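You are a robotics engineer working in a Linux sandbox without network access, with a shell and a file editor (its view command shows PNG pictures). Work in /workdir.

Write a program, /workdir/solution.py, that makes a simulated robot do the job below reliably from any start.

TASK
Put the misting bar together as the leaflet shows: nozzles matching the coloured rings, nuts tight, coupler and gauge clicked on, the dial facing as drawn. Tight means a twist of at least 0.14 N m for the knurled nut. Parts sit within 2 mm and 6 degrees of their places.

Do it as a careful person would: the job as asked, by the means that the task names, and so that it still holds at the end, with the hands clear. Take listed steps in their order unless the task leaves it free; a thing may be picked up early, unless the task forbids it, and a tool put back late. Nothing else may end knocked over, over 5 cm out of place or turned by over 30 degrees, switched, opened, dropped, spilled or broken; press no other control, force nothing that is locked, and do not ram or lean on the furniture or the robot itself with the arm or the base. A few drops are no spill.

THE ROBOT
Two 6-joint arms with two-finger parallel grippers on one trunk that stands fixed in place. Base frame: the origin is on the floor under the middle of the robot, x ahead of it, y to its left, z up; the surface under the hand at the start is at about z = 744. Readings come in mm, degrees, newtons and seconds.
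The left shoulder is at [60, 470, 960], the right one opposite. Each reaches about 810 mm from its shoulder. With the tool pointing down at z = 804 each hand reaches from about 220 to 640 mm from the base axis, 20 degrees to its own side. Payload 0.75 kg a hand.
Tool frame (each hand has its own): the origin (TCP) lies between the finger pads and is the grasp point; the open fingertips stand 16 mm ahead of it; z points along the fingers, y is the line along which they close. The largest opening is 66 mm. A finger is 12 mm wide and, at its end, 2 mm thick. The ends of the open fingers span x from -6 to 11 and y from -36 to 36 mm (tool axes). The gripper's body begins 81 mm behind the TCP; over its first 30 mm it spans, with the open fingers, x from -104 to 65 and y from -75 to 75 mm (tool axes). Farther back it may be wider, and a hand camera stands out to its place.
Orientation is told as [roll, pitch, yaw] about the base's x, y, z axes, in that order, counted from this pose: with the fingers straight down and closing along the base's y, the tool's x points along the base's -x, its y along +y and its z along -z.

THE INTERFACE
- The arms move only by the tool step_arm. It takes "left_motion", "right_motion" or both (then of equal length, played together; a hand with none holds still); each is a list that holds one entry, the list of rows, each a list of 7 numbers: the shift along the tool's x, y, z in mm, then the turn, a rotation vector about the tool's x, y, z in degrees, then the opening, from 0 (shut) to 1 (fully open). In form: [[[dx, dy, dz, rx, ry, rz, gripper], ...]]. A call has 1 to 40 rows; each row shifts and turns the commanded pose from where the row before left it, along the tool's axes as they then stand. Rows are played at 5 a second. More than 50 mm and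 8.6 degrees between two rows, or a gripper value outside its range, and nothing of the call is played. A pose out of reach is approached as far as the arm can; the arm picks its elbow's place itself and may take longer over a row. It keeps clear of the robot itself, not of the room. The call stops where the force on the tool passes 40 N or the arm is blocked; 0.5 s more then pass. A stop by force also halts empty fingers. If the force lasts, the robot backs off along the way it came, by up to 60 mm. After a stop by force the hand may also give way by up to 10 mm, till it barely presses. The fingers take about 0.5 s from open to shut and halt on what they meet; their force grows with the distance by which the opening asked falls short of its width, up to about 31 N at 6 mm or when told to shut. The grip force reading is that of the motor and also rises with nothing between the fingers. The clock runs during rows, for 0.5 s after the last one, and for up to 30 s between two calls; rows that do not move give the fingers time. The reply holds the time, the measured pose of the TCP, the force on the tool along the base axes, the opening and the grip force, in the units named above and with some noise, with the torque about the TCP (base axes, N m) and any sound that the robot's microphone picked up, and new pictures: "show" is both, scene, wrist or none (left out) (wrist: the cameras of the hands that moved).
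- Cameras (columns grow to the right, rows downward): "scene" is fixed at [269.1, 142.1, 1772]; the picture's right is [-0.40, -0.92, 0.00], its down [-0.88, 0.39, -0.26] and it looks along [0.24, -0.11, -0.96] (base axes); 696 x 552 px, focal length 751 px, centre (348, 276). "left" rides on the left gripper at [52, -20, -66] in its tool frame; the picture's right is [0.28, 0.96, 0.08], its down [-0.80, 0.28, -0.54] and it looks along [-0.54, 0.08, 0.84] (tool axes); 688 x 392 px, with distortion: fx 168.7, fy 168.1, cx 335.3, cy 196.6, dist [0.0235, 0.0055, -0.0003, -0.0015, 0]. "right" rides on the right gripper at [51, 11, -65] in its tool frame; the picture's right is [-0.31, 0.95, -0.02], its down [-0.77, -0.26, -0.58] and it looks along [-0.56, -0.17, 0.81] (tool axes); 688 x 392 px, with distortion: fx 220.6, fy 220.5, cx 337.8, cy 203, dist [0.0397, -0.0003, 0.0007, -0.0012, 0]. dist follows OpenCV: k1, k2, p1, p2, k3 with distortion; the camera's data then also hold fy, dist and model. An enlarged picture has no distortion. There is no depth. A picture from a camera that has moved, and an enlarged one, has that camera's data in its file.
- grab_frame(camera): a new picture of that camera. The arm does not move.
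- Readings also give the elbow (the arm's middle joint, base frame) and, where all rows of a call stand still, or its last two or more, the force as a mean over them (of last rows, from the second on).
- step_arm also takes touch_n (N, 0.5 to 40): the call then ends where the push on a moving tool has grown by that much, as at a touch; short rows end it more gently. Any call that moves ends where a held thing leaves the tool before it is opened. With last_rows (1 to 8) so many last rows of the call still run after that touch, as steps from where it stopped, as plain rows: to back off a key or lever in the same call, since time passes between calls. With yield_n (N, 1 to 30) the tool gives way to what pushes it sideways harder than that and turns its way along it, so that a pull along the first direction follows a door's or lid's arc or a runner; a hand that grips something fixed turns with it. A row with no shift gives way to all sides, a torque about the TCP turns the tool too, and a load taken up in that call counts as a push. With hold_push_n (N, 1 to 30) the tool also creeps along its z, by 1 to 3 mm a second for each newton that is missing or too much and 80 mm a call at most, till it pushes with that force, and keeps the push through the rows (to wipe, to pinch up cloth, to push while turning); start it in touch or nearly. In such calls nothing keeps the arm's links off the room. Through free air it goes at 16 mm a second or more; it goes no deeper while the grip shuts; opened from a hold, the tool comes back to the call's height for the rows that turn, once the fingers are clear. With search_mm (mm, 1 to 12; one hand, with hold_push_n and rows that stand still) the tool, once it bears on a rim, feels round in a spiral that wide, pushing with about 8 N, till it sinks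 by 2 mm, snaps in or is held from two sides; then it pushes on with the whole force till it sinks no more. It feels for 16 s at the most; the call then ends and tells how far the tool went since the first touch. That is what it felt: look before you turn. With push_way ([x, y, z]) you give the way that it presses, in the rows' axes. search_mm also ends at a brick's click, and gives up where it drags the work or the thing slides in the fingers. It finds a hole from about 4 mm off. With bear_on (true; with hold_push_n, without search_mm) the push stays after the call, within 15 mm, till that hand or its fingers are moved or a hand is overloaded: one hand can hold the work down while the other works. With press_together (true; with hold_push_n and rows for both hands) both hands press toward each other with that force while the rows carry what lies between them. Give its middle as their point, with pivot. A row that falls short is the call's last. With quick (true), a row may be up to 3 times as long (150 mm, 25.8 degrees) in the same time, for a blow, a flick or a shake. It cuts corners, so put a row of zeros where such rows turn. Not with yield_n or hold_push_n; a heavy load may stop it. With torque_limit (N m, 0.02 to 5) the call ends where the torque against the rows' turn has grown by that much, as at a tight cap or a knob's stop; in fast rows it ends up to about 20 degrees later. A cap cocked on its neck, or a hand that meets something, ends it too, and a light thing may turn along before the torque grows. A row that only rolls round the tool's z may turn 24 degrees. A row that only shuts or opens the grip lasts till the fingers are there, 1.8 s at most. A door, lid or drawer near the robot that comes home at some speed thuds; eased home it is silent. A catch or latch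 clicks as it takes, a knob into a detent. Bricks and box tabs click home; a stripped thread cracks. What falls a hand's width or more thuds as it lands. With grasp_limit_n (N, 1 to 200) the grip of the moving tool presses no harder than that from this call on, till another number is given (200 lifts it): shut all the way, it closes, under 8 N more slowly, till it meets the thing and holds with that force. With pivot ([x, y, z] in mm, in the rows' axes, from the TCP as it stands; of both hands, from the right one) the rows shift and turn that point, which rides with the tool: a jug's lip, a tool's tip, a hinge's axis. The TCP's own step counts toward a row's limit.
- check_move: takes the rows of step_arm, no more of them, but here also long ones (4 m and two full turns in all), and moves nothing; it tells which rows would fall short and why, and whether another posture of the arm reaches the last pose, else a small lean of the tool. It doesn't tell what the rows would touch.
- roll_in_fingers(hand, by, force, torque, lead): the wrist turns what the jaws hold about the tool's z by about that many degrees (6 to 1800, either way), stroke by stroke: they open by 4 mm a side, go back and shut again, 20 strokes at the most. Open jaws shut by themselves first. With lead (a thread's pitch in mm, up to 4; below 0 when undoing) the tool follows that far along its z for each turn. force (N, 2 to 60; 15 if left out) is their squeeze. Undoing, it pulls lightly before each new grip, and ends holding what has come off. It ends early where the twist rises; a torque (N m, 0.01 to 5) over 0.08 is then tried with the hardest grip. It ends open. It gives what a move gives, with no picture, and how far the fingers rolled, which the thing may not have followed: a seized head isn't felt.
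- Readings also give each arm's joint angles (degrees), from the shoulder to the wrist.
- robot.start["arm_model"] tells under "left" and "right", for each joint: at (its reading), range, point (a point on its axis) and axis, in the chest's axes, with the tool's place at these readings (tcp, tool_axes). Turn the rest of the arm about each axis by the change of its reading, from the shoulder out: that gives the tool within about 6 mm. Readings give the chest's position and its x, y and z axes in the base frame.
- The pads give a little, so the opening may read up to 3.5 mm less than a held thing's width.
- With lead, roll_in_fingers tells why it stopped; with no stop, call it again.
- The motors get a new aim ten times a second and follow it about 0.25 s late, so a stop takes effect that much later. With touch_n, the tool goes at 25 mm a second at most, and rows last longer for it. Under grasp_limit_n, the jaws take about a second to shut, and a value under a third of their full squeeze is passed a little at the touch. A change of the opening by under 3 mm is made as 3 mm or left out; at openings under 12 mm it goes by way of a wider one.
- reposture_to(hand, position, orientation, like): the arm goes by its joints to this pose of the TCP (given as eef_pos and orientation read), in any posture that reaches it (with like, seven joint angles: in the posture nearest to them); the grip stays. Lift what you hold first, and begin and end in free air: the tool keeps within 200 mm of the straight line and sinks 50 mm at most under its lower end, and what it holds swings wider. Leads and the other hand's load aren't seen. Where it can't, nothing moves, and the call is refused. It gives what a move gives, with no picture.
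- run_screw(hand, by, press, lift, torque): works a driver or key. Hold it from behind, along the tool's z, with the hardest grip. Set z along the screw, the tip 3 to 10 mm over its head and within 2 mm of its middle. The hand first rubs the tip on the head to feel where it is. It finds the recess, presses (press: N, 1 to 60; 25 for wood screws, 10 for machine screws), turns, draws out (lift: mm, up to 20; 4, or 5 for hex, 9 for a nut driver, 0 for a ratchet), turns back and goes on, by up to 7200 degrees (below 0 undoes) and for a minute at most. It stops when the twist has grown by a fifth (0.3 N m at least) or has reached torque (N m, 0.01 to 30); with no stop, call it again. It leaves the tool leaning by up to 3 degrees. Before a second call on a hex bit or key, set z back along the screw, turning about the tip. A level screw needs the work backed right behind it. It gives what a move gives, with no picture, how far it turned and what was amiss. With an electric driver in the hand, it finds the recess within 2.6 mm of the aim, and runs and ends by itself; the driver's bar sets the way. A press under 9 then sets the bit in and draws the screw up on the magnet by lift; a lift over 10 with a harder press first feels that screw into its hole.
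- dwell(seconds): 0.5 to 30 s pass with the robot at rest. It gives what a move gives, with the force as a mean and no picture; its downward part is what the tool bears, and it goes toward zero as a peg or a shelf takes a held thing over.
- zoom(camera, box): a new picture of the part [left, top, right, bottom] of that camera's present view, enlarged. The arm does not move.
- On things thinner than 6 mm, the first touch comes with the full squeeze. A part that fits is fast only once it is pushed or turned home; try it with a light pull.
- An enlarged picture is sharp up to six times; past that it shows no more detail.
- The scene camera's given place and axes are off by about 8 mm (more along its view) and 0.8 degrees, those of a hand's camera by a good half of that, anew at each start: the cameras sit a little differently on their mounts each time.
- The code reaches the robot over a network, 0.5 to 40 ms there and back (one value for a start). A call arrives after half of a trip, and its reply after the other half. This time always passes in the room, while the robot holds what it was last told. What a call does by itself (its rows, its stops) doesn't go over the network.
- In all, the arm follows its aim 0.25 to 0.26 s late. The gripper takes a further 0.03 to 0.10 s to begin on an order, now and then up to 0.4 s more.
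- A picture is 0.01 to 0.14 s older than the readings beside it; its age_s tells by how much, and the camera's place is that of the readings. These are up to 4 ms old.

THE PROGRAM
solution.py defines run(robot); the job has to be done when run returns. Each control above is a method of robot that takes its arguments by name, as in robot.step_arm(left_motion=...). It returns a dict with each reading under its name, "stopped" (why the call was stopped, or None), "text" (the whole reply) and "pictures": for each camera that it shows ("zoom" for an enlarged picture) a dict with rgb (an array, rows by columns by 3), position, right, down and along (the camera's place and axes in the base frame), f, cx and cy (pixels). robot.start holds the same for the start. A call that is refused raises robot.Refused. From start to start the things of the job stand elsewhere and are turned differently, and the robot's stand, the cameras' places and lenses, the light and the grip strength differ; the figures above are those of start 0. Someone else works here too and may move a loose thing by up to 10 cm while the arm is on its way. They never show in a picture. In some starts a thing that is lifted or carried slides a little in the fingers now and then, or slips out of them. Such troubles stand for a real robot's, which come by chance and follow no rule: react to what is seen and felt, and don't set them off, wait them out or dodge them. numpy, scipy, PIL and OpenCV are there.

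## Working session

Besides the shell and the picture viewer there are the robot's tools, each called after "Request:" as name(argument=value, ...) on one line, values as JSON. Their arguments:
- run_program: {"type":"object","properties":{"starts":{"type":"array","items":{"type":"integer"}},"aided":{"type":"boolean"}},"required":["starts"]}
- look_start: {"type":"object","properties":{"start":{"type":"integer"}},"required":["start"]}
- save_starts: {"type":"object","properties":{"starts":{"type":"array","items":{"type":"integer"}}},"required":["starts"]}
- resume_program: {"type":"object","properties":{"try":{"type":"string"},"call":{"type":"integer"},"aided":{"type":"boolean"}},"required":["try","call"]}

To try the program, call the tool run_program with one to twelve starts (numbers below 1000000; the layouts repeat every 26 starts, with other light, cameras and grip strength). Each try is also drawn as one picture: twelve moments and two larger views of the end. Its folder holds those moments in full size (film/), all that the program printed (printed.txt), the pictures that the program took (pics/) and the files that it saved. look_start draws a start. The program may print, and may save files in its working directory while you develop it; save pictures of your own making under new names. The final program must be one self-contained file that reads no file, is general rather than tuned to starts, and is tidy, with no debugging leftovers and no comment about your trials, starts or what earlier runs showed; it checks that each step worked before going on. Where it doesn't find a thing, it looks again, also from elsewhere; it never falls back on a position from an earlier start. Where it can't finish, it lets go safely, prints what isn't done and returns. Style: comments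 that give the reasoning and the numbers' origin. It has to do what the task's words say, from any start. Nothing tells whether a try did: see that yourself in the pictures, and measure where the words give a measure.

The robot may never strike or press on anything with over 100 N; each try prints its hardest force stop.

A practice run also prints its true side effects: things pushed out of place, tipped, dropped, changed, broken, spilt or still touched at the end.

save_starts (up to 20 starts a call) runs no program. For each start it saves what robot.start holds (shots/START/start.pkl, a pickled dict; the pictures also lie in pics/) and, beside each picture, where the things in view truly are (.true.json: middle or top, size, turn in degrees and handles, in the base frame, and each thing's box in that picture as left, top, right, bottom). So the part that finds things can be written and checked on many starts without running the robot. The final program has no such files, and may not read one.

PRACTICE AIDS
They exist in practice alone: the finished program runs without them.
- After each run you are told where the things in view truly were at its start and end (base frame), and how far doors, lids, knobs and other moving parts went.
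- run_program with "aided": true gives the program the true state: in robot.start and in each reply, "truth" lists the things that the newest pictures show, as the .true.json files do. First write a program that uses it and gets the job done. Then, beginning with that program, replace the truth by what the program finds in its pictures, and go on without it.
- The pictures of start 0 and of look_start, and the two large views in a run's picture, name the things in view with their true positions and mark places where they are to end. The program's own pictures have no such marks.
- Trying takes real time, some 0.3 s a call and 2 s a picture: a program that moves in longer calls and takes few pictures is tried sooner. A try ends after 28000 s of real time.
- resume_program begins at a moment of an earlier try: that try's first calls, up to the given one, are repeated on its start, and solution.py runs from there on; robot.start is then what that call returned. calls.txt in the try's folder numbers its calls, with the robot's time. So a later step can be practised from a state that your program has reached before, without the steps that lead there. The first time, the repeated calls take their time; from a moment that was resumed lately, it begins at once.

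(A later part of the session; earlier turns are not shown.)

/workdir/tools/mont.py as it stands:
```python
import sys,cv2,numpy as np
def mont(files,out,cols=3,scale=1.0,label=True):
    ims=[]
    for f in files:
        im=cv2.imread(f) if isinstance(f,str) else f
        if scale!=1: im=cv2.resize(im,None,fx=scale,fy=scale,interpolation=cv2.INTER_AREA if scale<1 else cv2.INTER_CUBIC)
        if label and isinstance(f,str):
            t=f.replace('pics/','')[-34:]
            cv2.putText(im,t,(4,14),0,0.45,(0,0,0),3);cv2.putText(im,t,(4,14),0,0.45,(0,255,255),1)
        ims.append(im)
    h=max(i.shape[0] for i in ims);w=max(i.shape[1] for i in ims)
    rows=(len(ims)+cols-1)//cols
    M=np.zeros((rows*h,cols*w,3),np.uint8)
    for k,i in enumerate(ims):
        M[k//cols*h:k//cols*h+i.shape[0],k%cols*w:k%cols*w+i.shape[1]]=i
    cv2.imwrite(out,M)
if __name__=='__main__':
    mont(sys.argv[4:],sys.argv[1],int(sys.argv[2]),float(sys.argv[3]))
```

View /workdir/runs/098_start2099/film.png

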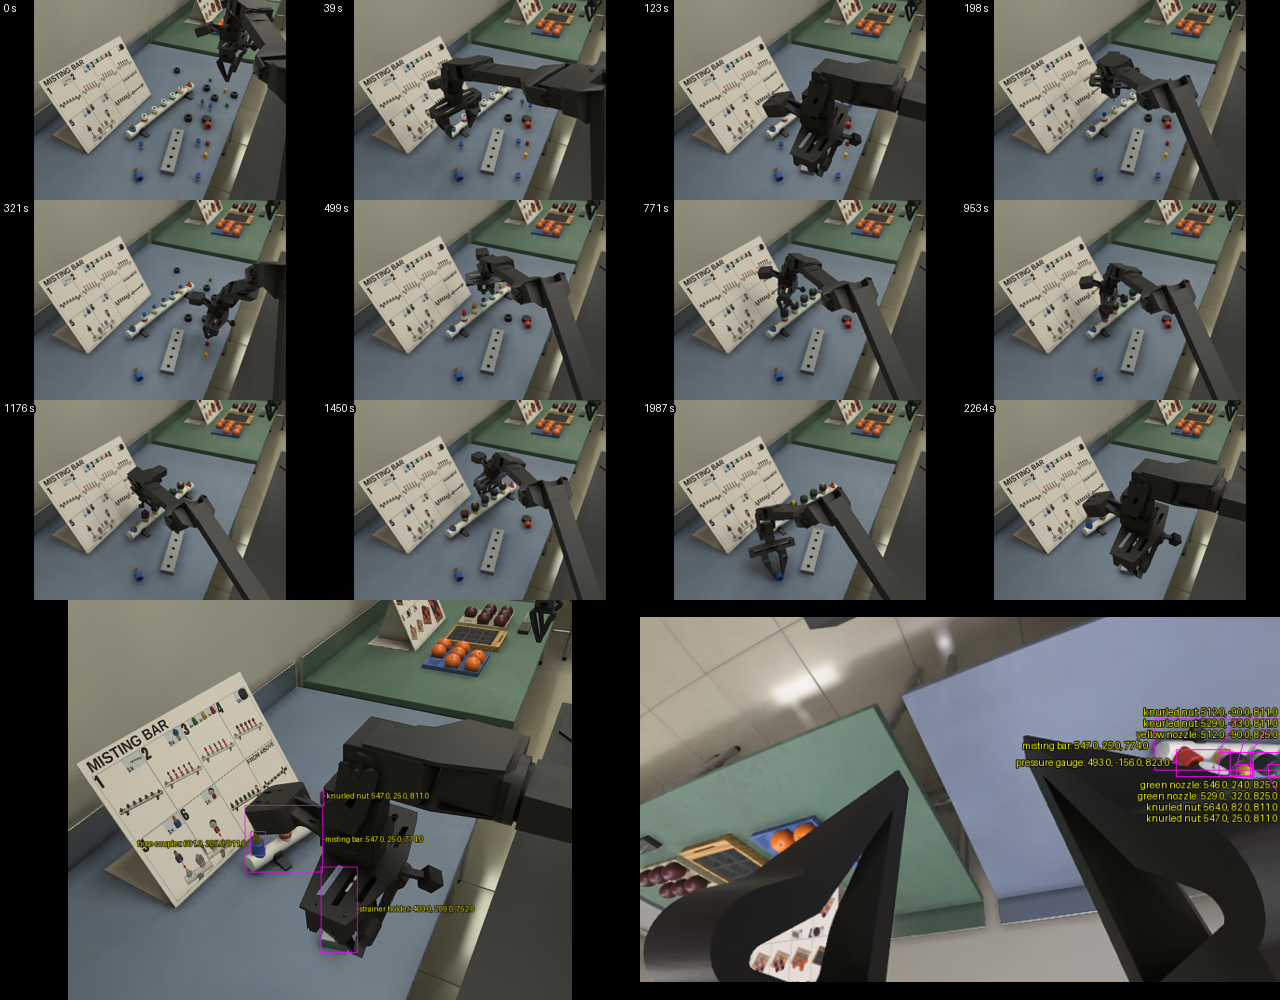

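```bash
cd /workdir && cat runs/098_start2099/there.txt | cut -c1-220 | tail -40
```

```text
657 0 nut 120 0.82 0.54 118
668 0 green_nozzle 60 0.93 0.44 52
668 0 nut 60 0.83 0.82 86
668 0 nut 120 0.83 0.54 118
679 0 green_nozzle 60 0.91 0.42 53
679 0 nut 60 0.83 0.82 87
679 0 nut 120 0.84 0.54 118
690 0 green_nozzle 60 0.94 0.41 53
690 0 nut 60 0.84 0.82 86
690 0 nut 120 0.84 0.54 117
701 0 green_nozzle 60 0.93 0.42 53
701 0 nut 60 0.81 0.83 87
701 0 nut 120 0.83 0.54 118
712 0 green_nozzle 60 0.92 0.41 53
712 0 nut 60 0.84 0.82 86
712 0 nut 120 0.83 0.55 115
723 0 green_nozzle 60 0.91 0.43 54
723 0 nut 60 0.81 0.82 88
723 0 nut 120 0.83 0.53 120
734 0 green_nozzle 60 0.91 0.41 54
734 0 nut 60 0.83 0.82 88
734 0 nut 120 0.82 0.53 120
745 0 green_nozzle 60 0.94 0.44 47
745 0 yellow_nozzle 120 0.88 0.47 51
745 0 nut 60 0.80 0.83 74
745 0 nut 120 0.80 0.83 82
756 0 green_nozzle 60 0.90 0.44 47
756 0 yellow_nozzle 120 0.88 0.47 50
756 0 nut 60 0.80 0.82 73
756 0 nut 120 0.76 0.83 81
767 0 green_nozzle 60 0.91 0.43 45
767 0 yellow_nozzle 120 0.90 0.46 46
767 0 nut 60 0.78 0.83 70
767 0 nut 120 0.72 0.82 73
784 0 green_nozzle 60 0.89 0.45 41
784 0 nut 60 0.86 0.80 79
928 0 yellow_nozzle 120 0.90 0.56 37
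928 0 nut 120 0.80 0.83 73
1063 0 coupler -188 0.67 0.70 54
1075 0 coupler -188 0.49 0.37 42
```

```bash
cd /workdir && ls runs/098_start2099/pics | grep png | tail -12; rm -f v/a.png; python3 tools/mont.py v/a.png 3 0.7 $(ls runs/098_start2099/pics/*.png | sort -V | tail -6)
```

```text
869_right.png
880_right.png
891_right.png
902_right.png
914_right.png
925_right.png
936_right.png
947_right.png
959_right.png
970_right.png
981_right.png
993_right.png
```

View /workdir/v/a.png

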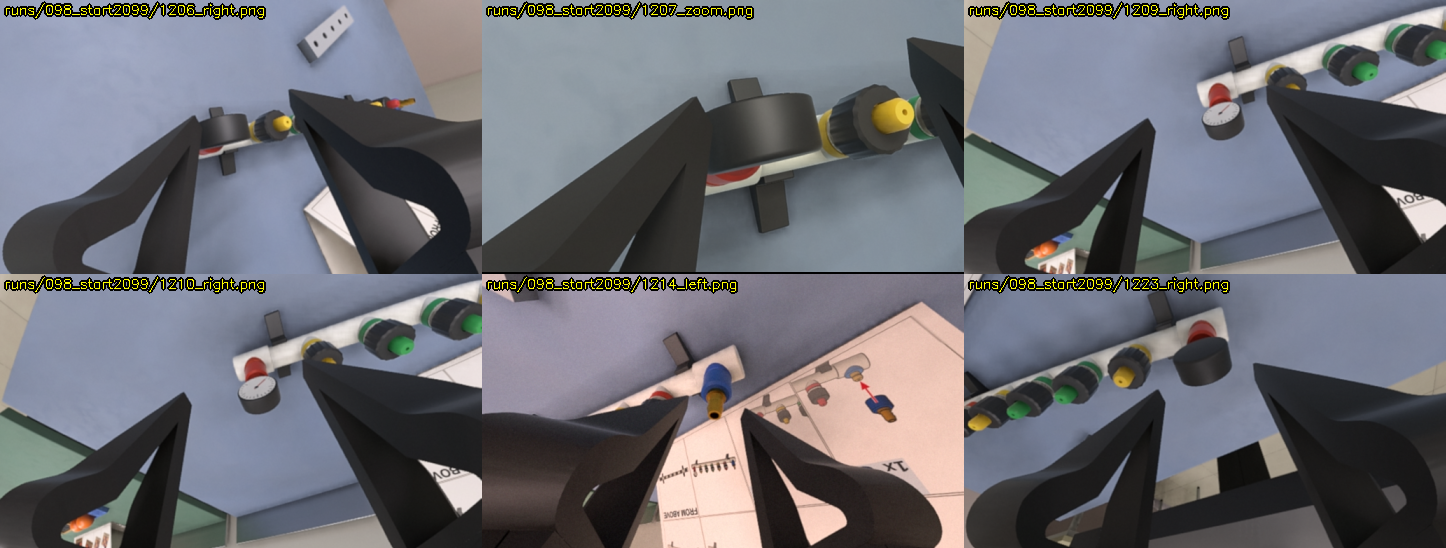

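```bash
cd /workdir; sed -n 1,560p solution.py
```

```text
"""Put the misting bar together as its leaflet shows: a strainer, the nozzle of the ring's colour and a
tight nut on each of the five ports, then the coupler and the gauge clicked onto their stubs.

All things are found and measured by fitting their outlines to the pictures, and the same fits tell
how the arms and cameras truly stand. Each move is planned from the newest look, checked by sight,
touch or sound, and made anew if it didn't work.
"""

import collections
import contextlib
import functools
import itertools

import cv2
import numpy as np
from scipy.optimize import linear_sum_assignment
from scipy.spatial import ConvexHull
from scipy.spatial.transform import Rotation

# ----------------------------------------------------------------------------------------------
# Geometry. Lengths are in mm, angles in degrees, poses are 4x4 matrices (or stacks of them).
# ----------------------------------------------------------------------------------------------

RAD = np.pi / 180
UP = np.array([0.0, 0.0, 1.0])
norm = np.linalg.norm


def shift(x=0.0, y=0.0, z=0.0):
    """Pure translation; arrays give a stack of them."""
    offset = np.stack(np.broadcast_arrays(x, y, z), -1)
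    pose = np.tile(np.eye(4), offset.shape[:-1] + (1, 1))
    pose[..., :3, 3] = offset
    return pose


def spin(axis, angle):
    """Pure rotation about "x", "y" or "z"; an array of angles gives a stack."""
    angle = np.asarray(angle, float) * RAD
    i, j = {"x": (1, 2), "y": (2, 0), "z": (0, 1)}[axis]
    pose = np.tile(np.eye(4), angle.shape + (1, 1))
    pose[..., i, i] = pose[..., j, j] = np.cos(angle)
    pose[..., j, i] = np.sin(angle)
    pose[..., i, j] = -np.sin(angle)
    return pose


def frame(axes, origin):
    pose = np.eye(4)
    pose[:3, :3], pose[:3, 3] = axes, origin
    return pose


def inverse(pose):
    return np.linalg.inv(pose)


def apply(pose, points):
    return np.asarray(points, float) @ pose[:3, :3].T + pose[:3, 3]


def turn(vector):
    """Rotation matrix of a rotation vector."""
    return cv2.Rodrigues(np.asarray(vector, float) * RAD)[0]


def turn_vector(axes):
    return Rotation.from_matrix(axes).as_rotvec(degrees=True)


def nudged(pose, by):
    """The pose shifted by by[:3] and turned by by[3:] about its own origin (outer axes)."""
    return frame(turn(by[3:]) @ pose[:3, :3], pose[:3, 3] + by[:3])


def difference(goal, pose):
    """The nudge that takes pose to goal."""
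    return np.r_[goal[:3, 3] - pose[:3, 3], turn_vector(goal[:3, :3] @ pose[:3, :3].T)]


def ring(middle, radius, count=12):
    around = np.arange(count) * 2 * np.pi / count
    return middle + radius * np.c_[np.cos(around), np.sin(around)]


def heading(vector):
    return np.arctan2(vector[..., 1], vector[..., 0]) / RAD


def wrap(angle):
    return (angle + 180) % 360 - 180


def angle_between(a, b):
    return np.arctan2(norm(np.cross(a, b)), np.dot(a, b)) / RAD


def aligning(a, b):
    """Smallest rotation vector that takes direction a to direction b."""
    axis = np.cross(a, b)
    return axis / max(norm(axis), 1e-9) * angle_between(a, b)


# ----------------------------------------------------------------------------------------------
# Shapes. Every thing is a few convex, one-coloured pieces. The sizes were measured on enlarged
# pictures. A part's frame has its origin in the middle of its lower end and z along its axis;
# the bar's lies on the table under its middle, with x from the blue end to the red one.
# ----------------------------------------------------------------------------------------------


class Piece:
    def __init__(self, colour, corners):
        self.colour = colour
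        self.corners = np.asarray(corners, float)
        self.planes = np.unique(ConvexHull(self.corners).equations.round(4), axis=0)


def lathe(colour, profile, place=np.eye(4), sides=40):
    """Round piece with the given (radius, height) profile."""
    even = 2 / (1 + np.cos(np.pi / sides))  # the polygon then straddles the true circle
    rings = [np.c_[ring(0, even * r, sides), np.full(sides, z)] for r, z in profile]
    return Piece(colour, apply(place, np.concatenate(rings)))


def block(colour, xs, ys, zs, place=np.eye(4)):
    return Piece(colour, apply(place, list(itertools.product(xs, ys, zs))))


def surface(pieces, spacing):
    """Points spread over the faces of some pieces."""
    shares = np.array([(a, b, 24 - a - b) for a in range(25) for b in range(25 - a)]) / 24
    points = np.concatenate([piece.corners for piece in pieces] + [
        (shares @ piece.corners[ConvexHull(piece.corners).simplices]).reshape(-1, 3) for piece in pieces])
    return points[np.unique(np.floor(points / spacing), axis=0, return_index=True)[1]]


RING_COLOURS = ("red", "yellow", "green", "green", "yellow")  # leaflet, from the blue end
PORT_X = (-120, -60, 0, 60, 120)
PORT_TOP = 63.75
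STUB_X = {"coupler": -188, "gauge": 188}
STUB_RADIUS = {"coupler": 6.7, "gauge": 4.96}
STUB_TOP = 61.9
COLLAR_TOP = 45.8
TUBE_HEIGHT = 25.8
NUT_HEIGHT = 21.35
NUT_RIMS = (7.6, 12.4)  # radii of the holes in a nut's top and bottom
GAUGE_HEAD = shift(z=48.8) @ spin("x", -90)
LEAFLET_LEAN = spin("y", 28)


def bar_shape():
    along = shift(z=TUBE_HEIGHT) @ spin("y", 90)
    # The tube is cut into lengths so that those behind a camera can be left out.
    cuts = np.linspace(-170, 170, 9)
    pieces = [lathe("white", [(13.5, a), (13.5, b)], along) for a, b in zip(cuts, cuts[1:])]
    for end in (-1, 1):
        cap = [(15.5, 165.8), (16.5, 166.8), (16.5, 210.5), (15, 212)]
        pieces.append(lathe("white", [(r, end * x) for r, x in cap], along))
        for section in ([(44.75, 0), (44.75, 5.5), (17.8, 11.4)], [(17.8, 0.1), (17.8, 25.5)]):
            pieces.append(Piece("black", [(end * 152 + dx, side * y, z) for y, z in section
                                          for dx in (-8.7, 8.7) for side in (-1, 1)]))
    for x, colour in zip(PORT_X, RING_COLOURS):
        pieces += [lathe("white", [(12.8, TUBE_HEIGHT), (12.8, 51.85), (11.05, 53.9)], shift(x)),
                   lathe(colour, [(13.33, 42.2), (13.33, 51)], shift(x)),
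                   lathe("white", [(11.05, 53.9), (11.05, 62.75), (10.3, PORT_TOP)], shift(x))]
    for kind, colour in (("coupler", "blue"), ("gauge", "red")):
        place, r = shift(STUB_X[kind]), STUB_RADIUS[kind]
        pieces += [lathe(colour, [(13.4, TUBE_HEIGHT), (13.4, 45.1), (12.7, COLLAR_TOP)], place),
                   lathe("brass", [(r, COLLAR_TOP), (r, 58.7), (r - 1.75, STUB_TOP)], place)]
    return pieces


@functools.lru_cache(maxsize=8)
def fingers_shape(width):
    """Both fingers in the tool frame: the two tip wedges, then the rear struts and knuckles."""
    def section(xs, ys, z):
        return [(x, y, z) for x in xs for y in ys]

    tip = section((-1.7, 8.3), (-0.12, 1.65), 16.2)
    middle = section((-18.2, 17.4), (4.47, 22.3), -30)
    root = section((-30.7, 10), (8, 38), -65)
    knuckle = [(14.6 + 12 * np.cos(a), y - slope * 12 * np.sin(a), -48.7 + 12 * np.sin(a))
               for a in np.arange(16) * np.pi / 8 for y, slope in ((7.1, 0.07), (27.5, 0.27))]
    return [Piece("black", np.add(corners, (0, width / 2, 0)) * (1, side, 1))
            for corners in (tip + middle, middle + root, knuckle) for side in (-1, 1)]


def socket(colour):
    return lathe(colour, [(12.1, 0), (12.8, 0.7), (12.8, 21.3), (10.6, 23.35)])


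SHAPES = {
    "bar": bar_shape(),
    "rack": [block("grey", (-100, 100), (-22, 22), (18, 18.1)),
             block("shade", (-100, 100), (-22, 22), (0, 18)),
             *(lathe("black", [(6, 18), (6, 18.2)], shift(x), sides=12) for x in range(-80, 81, 40))],
    "leaflet": [block("white", (0, 2), (-208, 208), (z, z + 25), LEAFLET_LEAN) for z in range(0, 300, 25)],
    # A gripper's rail, motor housing and wrist, in the tool frame.
    "gripper": [block("black", (-37, 35), (-77, 77), (-100, -69)),
                block("black", (-119, -35), (-27, 27), (-137, -91)),
                block("black", (-38, 38), (-38, 38), (-240, -100))],
    "strainer": [lathe("blue", [(8.92, 22), (8.92, 30.4), (8.42, 30.9)]),
                 lathe("blue", [(3.96, 30.9), (3.96, 35.45), (2.9, 36.9)]),
                 lathe("mesh", [(4.1, 0), (5.1, 1.5), (5.1, 22)])],
    "nut": [lathe("black", [(15.8, 0), (16.2, 1), (16.2, 19.65), (14.6, NUT_HEIGHT)])],
    "coupler": [socket("blue"),
                lathe("brass", [(7.8, 23.35), (7.8, 27.3)]),
                lathe("brass", [(5.65, 27.3), (5.65, 41.2), (4.7, 46.2)])],
    # The dial is the head's face toward -y.
    "gauge": [socket("red"),
              lathe("brass", [(5.3, 23.35), (5.3, 34.4)]),
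              lathe("black", [(18.4, -9), (19.4, -8), (19.4, 8), (18.4, 9)], GAUGE_HEAD),
              lathe("white", [(17.75, -9.25), (17.75, -9)], GAUGE_HEAD)],
    **{colour + " nozzle": [lathe(colour, [(8.96, 0), (8.96, 2.9)]),
                            lathe(colour, [(6.75, 2.9), (6.75, 16.1), (5, 18.9)])]
       for colour in sorted(set(RING_COLOURS))},
}

# Where the parts come to rest on the bar, as heights of their lower ends. From there three turns take
# a nut down onto the nozzle's flange, and a push takes coupler and gauge down onto their collars.
SEAT_HEIGHT = {"strainer": 41.75, "nozzle": 72.65, "nut": PORT_TOP, "coupler": 47.3, "gauge": 47.3}
NUT_HOME = 57.2


# ----------------------------------------------------------------------------------------------
# Belief. The arms read several degrees wrong and the cameras sit some millimetres off, so one
# Kalman filter holds these errors together with the places of all things. A picture that shows
# two things then fixes one against the other, however poorly the camera itself is known.
# ----------------------------------------------------------------------------------------------


class Belief:
    """Mean and covariance of all uncertain quantities."""

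    def __init__(self):
        self.mean = np.zeros(0)
        self.cov = np.zeros((0, 0))

    def add(self, spread):
        slot = np.arange(len(spread)) + len(self.mean)
        self.mean = np.pad(self.mean, (0, len(spread)))
        self.cov = np.pad(self.cov, (0, len(spread)))
        self.blur(slot, spread)
        return slot

    def blur(self, slot, spread):
        self.cov[slot, slot] += np.square(spread)

    def fade(self, slot, spread, keep=0.0):
        """Forget all but the share keep of what is known about these quantities."""
        self.mean[slot] *= keep
        self.cov[slot] *= keep
        self.cov[:, slot] *= keep
        self.blur(slot, np.multiply(spread, np.sqrt(1 - keep ** 2)))

    def tie(self, slot, rates):
        """Let these quantities also vary with the others, at the given rates."""
        self.cov[slot] += rates @ self.cov
        self.cov[:, slot] += self.cov @ rates.T


class Node:
    """A frame that rides on a parent frame, with six uncertain offsets from its nominal place."""

    def __init__(self, belief, parent, place, spread):
        self.belief, self.parent, self.place = belief, parent, place
        self.slot = belief.add(spread)

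    def parent_pose(self):
        return self.parent.pose() if self.parent else np.eye(4)

    def local(self):
        return nudged(self.place, self.belief.mean[self.slot])

    def pose(self):
        return self.parent_pose() @ self.local()

    def attach(self, parent, place, spread):
        self.parent, self.place = parent, place
        self.belief.fade(self.slot, spread)

    def blur(self, spread, pivot=None):
        """Allow for a shift, and for a turn about the frame's origin or a point of its parent."""
        rates = np.diag(np.array(spread, float))
        if pivot is not None:
            rates[:3, 3:] = np.cross(rates[3:, 3:] * RAD, self.local()[:3, 3] - pivot).T
        self.belief.cov[np.ix_(self.slot, self.slot)] += rates @ rates.T

    def jacobian(self):
        """How the frame moves with each quantity: speed at the base origin, then turn rate."""
        rates = self.parent.jacobian() if self.parent else np.zeros((6, len(self.belief.mean)))
        outer = self.parent_pose()
        axes, origin = outer[:3, :3], apply(outer, self.local()[:3, 3])
        rates[:3, self.slot[:3]] += axes
        rates[:, self.slot[3:]] += np.r_[np.cross(origin, axes.T).T, axes] * RAD
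        return rates


class Thing(Node):
    """A thing rides on the table, a hand or the bar; it has no parent while its place is unknown."""

    def __init__(self, belief, kind, parent=None, spread=(0,) * 6):
        super().__init__(belief, parent, np.eye(4), spread)
        self.kind = kind

    @property
    def known(self):
        return self.parent.known if isinstance(self.parent, Thing) else self.parent is not None

    @property
    def pieces(self):
        return fingers_shape(self.parent.width) if self.kind == "fingers" else SHAPES[self.kind]

    def corners(self):
        return apply(self.pose(), np.concatenate([piece.corners for piece in self.pieces]))


# ----------------------------------------------------------------------------------------------
# Vision. A thing is measured by drawing its colour boundaries where the belief expects them and
# pulling them onto the edges in the picture.
# ----------------------------------------------------------------------------------------------

COLOURS = {"red": (155, 48, 50), "yellow": (170, 135, 38), "green": (42, 105, 58),
           "blue": (45, 78, 145), "white": (185, 185, 182), "black": (42, 43, 45),
           "brass": (105, 78, 30), "mesh": (110, 115, 125), "grey": (140, 138, 138),
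           "shade": (75, 74, 74), "table": (100, 120, 138)}


def tone(rgb):
    """Log brightness and two log colour ratios. Differences of these don't depend on a camera's
    gain or colour cast; brightness counts a third, since shading changes it."""
    axes = np.array([[0.2, 0.2, 0.2], [0.707, -0.707, 0], [0.408, 0.408, -0.816]], np.float32)
    return np.log(np.asarray(rgb, np.float32) + 10) @ axes.T


TONES = {name: tone(rgb) for name, rgb in COLOURS.items()}
GLINTING = {**TONES, "brass": tone((250, 225, 160))}  # where it mirrors a lamp


def likeness(step, contrast):
    """How well steps in tone match the expected ones, from 0 to 1."""
    full, size = norm(contrast, axis=-1), norm(step, axis=-1) + 1e-6
    along = np.maximum((step * contrast).sum(-1) / full, 0)
    return np.minimum(2.5 * along / full, 1) * (along / size) ** 2


class Picture:
    """An undistorted picture, with the node of the camera that took it."""

    def __init__(self, data, camera):
        self.camera = camera
        self.focal = np.array([data["f"], data.get("fy", data["f"])])
        self.centre = np.array([data["cx"], data["cy"]]) - 0.5  # counted from a pixel's middle
        self.rgb = np.asarray(data["rgb"], np.float32)
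        self.size = np.array(self.rgb.shape[1::-1])
        valid = np.ones(self.rgb.shape[:2], np.float32)
        if "dist" in data:
            lens = np.c_[np.r_[np.diag(self.focal), [[0, 0]]], np.r_[self.centre, 1]]
            maps = cv2.initUndistortRectifyMap(lens, np.array(data["dist"], float), None, lens,
                                               self.rgb.shape[1::-1], cv2.CV_32FC1)
            self.rgb = cv2.remap(self.rgb, *maps, cv2.INTER_LINEAR, borderMode=cv2.BORDER_REPLICATE)
            valid = cv2.remap(valid, *maps, cv2.INTER_NEAREST)
        self.valid = cv2.erode(valid, np.ones((9, 9)), borderValue=0)
        self.tone = tone(cv2.GaussianBlur(self.rgb, (0, 0), 0.7))

    def pixels(self, seen):
        """Where points given in the camera's frame appear."""
        return seen[..., :2] / seen[..., 2:] * self.focal + self.centre

    def rays(self, pixels):
        flat = (np.asarray(pixels, float) - self.centre) / self.focal
        return np.concatenate([flat, np.ones(flat.shape[:-1] + (1,))], -1)

    def project(self, points):
        seen = apply(inverse(self.camera.pose()), points)
        seen[..., 2] = np.maximum(seen[..., 2], 1)
        return self.pixels(seen)

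    def shows(self, pixels):
        return sample(self.valid, pixels[None])[0] > 0.99 if len(pixels) else np.zeros(0, bool)

    def tones_at(self, points):
        """The tone where each point appears; outside the picture, that at its border."""
        pixels = self.project(points).round().clip(0, self.size - 1).astype(int)
        return self.tone[pixels[..., 1], pixels[..., 0]]

    def on_level(self, pixels, height):
        """The points at this height that appear at the given pixels."""
        eye = self.camera.pose()
        rays = self.rays(pixels) @ eye[:3, :3].T
        return eye[:3, 3] + rays * (height - eye[2, 3]) / np.minimum(rays[..., 2:], -1e-3)


def sample(image, pixels):
    """The image at a two-dimensional array of pixel positions."""
    return cv2.remap(image, pixels.astype(np.float32), None, cv2.INTER_LINEAR,
                     borderMode=cv2.BORDER_REPLICATE)


class View:
    """The pieces of some things as one camera sees them."""

    NEAR = 8  # a camera shows nothing that is nearer

    def __init__(self, picture, things, base=None):
        self.picture = picture
        self.items = list(base.items) if base else []
        to_camera = inverse(picture.camera.pose())
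        for thing in things:
            pose = to_camera @ thing.pose()
            for piece in thing.pieces:
                seen = apply(pose, piece.corners)
                if seen[:, 2].max() > self.NEAR:
                    pixels = picture.pixels(np.c_[seen[:, :2], np.maximum(seen[:, 2], 0.1)])
                    low, high = pixels.min(0), pixels.max(0)
                    if (high > 0).all() and (low < picture.size).all():
                        self.items.append((thing, piece, pose, seen, low, high))

    def first_hits(self, pixels):
        """Number of the piece seen at each pixel, -1 for the background."""
        rays = self.picture.rays(pixels)
        depth, hit = np.full(len(pixels), np.inf), np.full(len(pixels), -1)
        boxes = np.array([item[4:] for item in self.items]).reshape(-1, 2, 2)
        overlap = (boxes[:, 0] <= pixels.max(0, initial=-np.inf)) & (boxes[:, 1] >= pixels.min(0, initial=np.inf))
        for number in np.flatnonzero(overlap.all(1)):
            _, piece, pose, _, low, high = self.items[number]
            near = np.flatnonzero(((pixels >= low) & (pixels <= high)).all(1))
            if len(near):
                normals = piece.planes[:, :3] @ pose[:3, :3].T
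                slopes = rays[near] @ normals.T + 1e-12
                depths = (normals @ pose[:3, 3] - piece.planes[:, 3]) / slopes
                enter = np.where(slopes < 0, depths, self.NEAR).max(1)
                leave = np.where(slopes > 0, depths, np.inf).min(1)
                nearer = (enter < leave) & (enter < depth[near])
                depth[near[nearer]], hit[near[nearer]] = enter[nearer], number
        return hit

    def colours(self, hits):
        return np.array([item[1].colour for item in self.items] + ["table"])[hits]

    def rim(self, number, spacing):
        """Evenly spaced points on one piece's silhouette, with their outward normals."""
        seen = self.items[number][3]
        pixels = self.picture.pixels(seen)
        a = cv2.convexHull(pixels.astype(np.float32), returnPoints=False)[:, 0]
        b = np.roll(a, -1)
        sides = pixels[b] - pixels[a]
        lengths = norm(sides, axis=1) + 1e-9
        walked = np.r_[0, np.cumsum(lengths)]
        step = max(2.0, spacing * self.picture.focal[0] / seen[:, 2].mean())
        stops = np.arange(step / 2, walked[-1], max(step, walked[-1] / 300))
        side = np.searchsorted(walked, stops) - 1
        share = (stops - walked[side]) / lengths[side]
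        start, end = seen[a[side]], seen[b[side]]
        share = share * start[:, 2] / (share * start[:, 2] + (1 - share) * end[:, 2])
        normals = sides[side, ::-1] * [1, -1] / lengths[side, None]
        return np.c_[start + share[:, None] * (end - start), normals, np.full(len(side), number)]


class Outline:
    """Visible colour boundaries of some pieces, with one colour for `gap` px on either side."""

    def __init__(self, view, numbers, spacing, gap):
        rims = np.concatenate([np.zeros((0, 6))] + [view.rim(n, spacing) for n in numbers])
        pixels = view.picture.pixels(rims[:, :3])
        shown = view.picture.shows(pixels)
        rims, pixels = rims[shown], pixels[shown]
        probes = np.concatenate([pixels + d * rims[:, 3:5] for d in (-gap, -0.3, 0.3, gap)])
        hits = view.first_hits(probes).reshape(4, -1)
        colours = view.colours(hits)
        keep = ((hits[1] == rims[:, 5]) & (colours[0] == colours[1]) & (colours[2] == colours[3])
                & (colours[1] != colours[2]))
        self.picture, self.count = view.picture, int(keep.sum())
        self.seen, self.normals, self.pixels = rims[keep, :3], rims[keep, 3:5], pixels[keep]
        inner, outer = colours[1, keep], colours[2, keep]
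        self.contrasts = [np.array([tones[a] - tones[b] for a, b in zip(inner, outer)])
                          for tones in [TONES] + [GLINTING] * ("brass" in inner)]
        # Wire mesh and the rack's sides may be lighter or darker than a pale background.
        self.vague = np.isin(inner, ("mesh", "shade")) & np.isin(outer, ("table", "white"))

    def likeness(self, step):
        any_edge = np.minimum(norm(step, axis=-1) / 0.1, 1) * 0.5
        return np.where(self.vague, any_edge, np.max([likeness(step, c) for c in self.contrasts], 0))

    def edges(self, reach):
        """Distance along each normal to the best edge within reach, and its likeness."""
        steps = np.arange(-np.ceil(reach) - 2, np.ceil(reach) + 2.1, 0.5)
        line = self.pixels + steps[:, None, None] * self.normals
        beside = self.normals[:, ::-1] * [0.7, -0.7]
        rgb = (sample(self.picture.rgb, line - beside) + sample(self.picture.rgb, line + beside)) / 2
        tones = tone(rgb)
        match = self.likeness(tones[:-6] - tones[6:])
        slope, steps = norm(rgb[2:-4] - rgb[4:-2], axis=-1), steps[3:-3]
        peak = (slope[1:-1] >= slope[:-2]) & (slope[1:-1] > slope[2:])
        merit = (match * slope ** 0.5 * np.exp(-0.5 * (steps[:, None] / reach) ** 2))[1:-1] * peak
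        best, each = merit.argmax(0) + 1, np.arange(self.count)
        before, top, after = (slope[best + d, each] for d in (-1, 0, 1))
        between = 0.25 * (after - before) / np.maximum(2 * top - before - after, 1e-6)
        return steps[best] + between.clip(-0.25, 0.25), match[best, each] * peak[best - 1, each]


class Fit:
    """One thing fitted to one picture. The belief changes only when the fit is accepted.

    All that matters here is the thing's pose against the camera, so the work is done on those six
    numbers, scaled to unit spread (`move`); `gain` carries them back to the whole belief."""

    def __init__(self, picture, thing, others):
        self.picture, self.thing, self.belief = picture, thing, thing.belief
        # Only the fingers' tips are drawn exactly, and only the leaflet's foot shows against the table.
        self.pieces = thing.pieces[:{"fingers": 2, "leaflet": 4}.get(thing.kind)]
        self.moving = [thing] + [other for other in others if other.parent is thing]
        self.backdrop = View(picture, [other for other in others if other not in self.moving])
        self.spacing = 2.5 if thing.kind == "bar" else 1.0
        rates = thing.jacobian() - picture.camera.jacobian()
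        scaled = rates * np.repeat([1, 500], 3)[:, None]
        spreads, axes = np.linalg.eigh(scaled @ self.belief.cov @ scaled.T)
        self.gain = self.belief.cov @ scaled.T @ axes / np.sqrt(np.maximum(spreads, 1e-6))
        self.rates = rates @ self.gain
        self.move, self.left = np.zeros(6), np.eye(6)
        self.support = self.length = 0.0
        if self.search():
            self.refine()

    def outline(self, gap):
        """The outline at the present estimate, and how its pixels shift with `move`."""
        mean = self.belief.mean
        self.belief.mean = mean + self.gain @ self.move
        view, eye = View(self.picture, self.moving, self.backdrop), self.picture.camera.pose()
        self.belief.mean = mean
        numbers = [n for n, (thing, piece, _, seen, _, _) in enumerate(view.items)
                   if thing is self.thing and piece in self.pieces and seen[:, 2].min() > View.NEAR]
        outline = Outline(view, numbers, self.spacing, gap)
        points = apply(eye, outline.seen)
        speeds = (self.rates[:3].T + np.cross(self.rates[3:].T, points[:, None])) @ eye[:3, :3]
        depth = outline.seen[:, None, 2:]
        flow = (speeds[..., :2] - speeds[..., 2:] * outline.seen[:, None, :2] / depth) / depth
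        return outline, flow * self.picture.focal

    def search(self):
        """Try random poses, ever closer round the best ones, until edges are within reach."""
        dice = np.random.default_rng(0)
        outline, flow = self.outline(1.5)
        if outline.count < 8:
            return False
        scale = self.picture.focal[0] / np.median(outline.seen[:, 2])
        root = 1.4 * np.eye(6)
        for _ in range(6):
            doubt = np.sqrt(np.median(((root.T @ flow) ** 2).sum((1, 2))) / 2)
            if doubt < max(1.2, 0.3 * scale):
                break
            gap = float(np.clip(doubt / 2, 1.5, max(1.5, 3 * scale)))
            wide, wide_flow = self.outline(gap)
            if wide.count >= 8:
                outline, flow = wide, wide_flow
            else:
                outline, flow = self.outline(1.5)
                if outline.count < 8:
                    return False
            tries = dice.normal(size=(400, 6)) * dice.choice([0.4, 1, 1], (400, 1)) @ root.T
```

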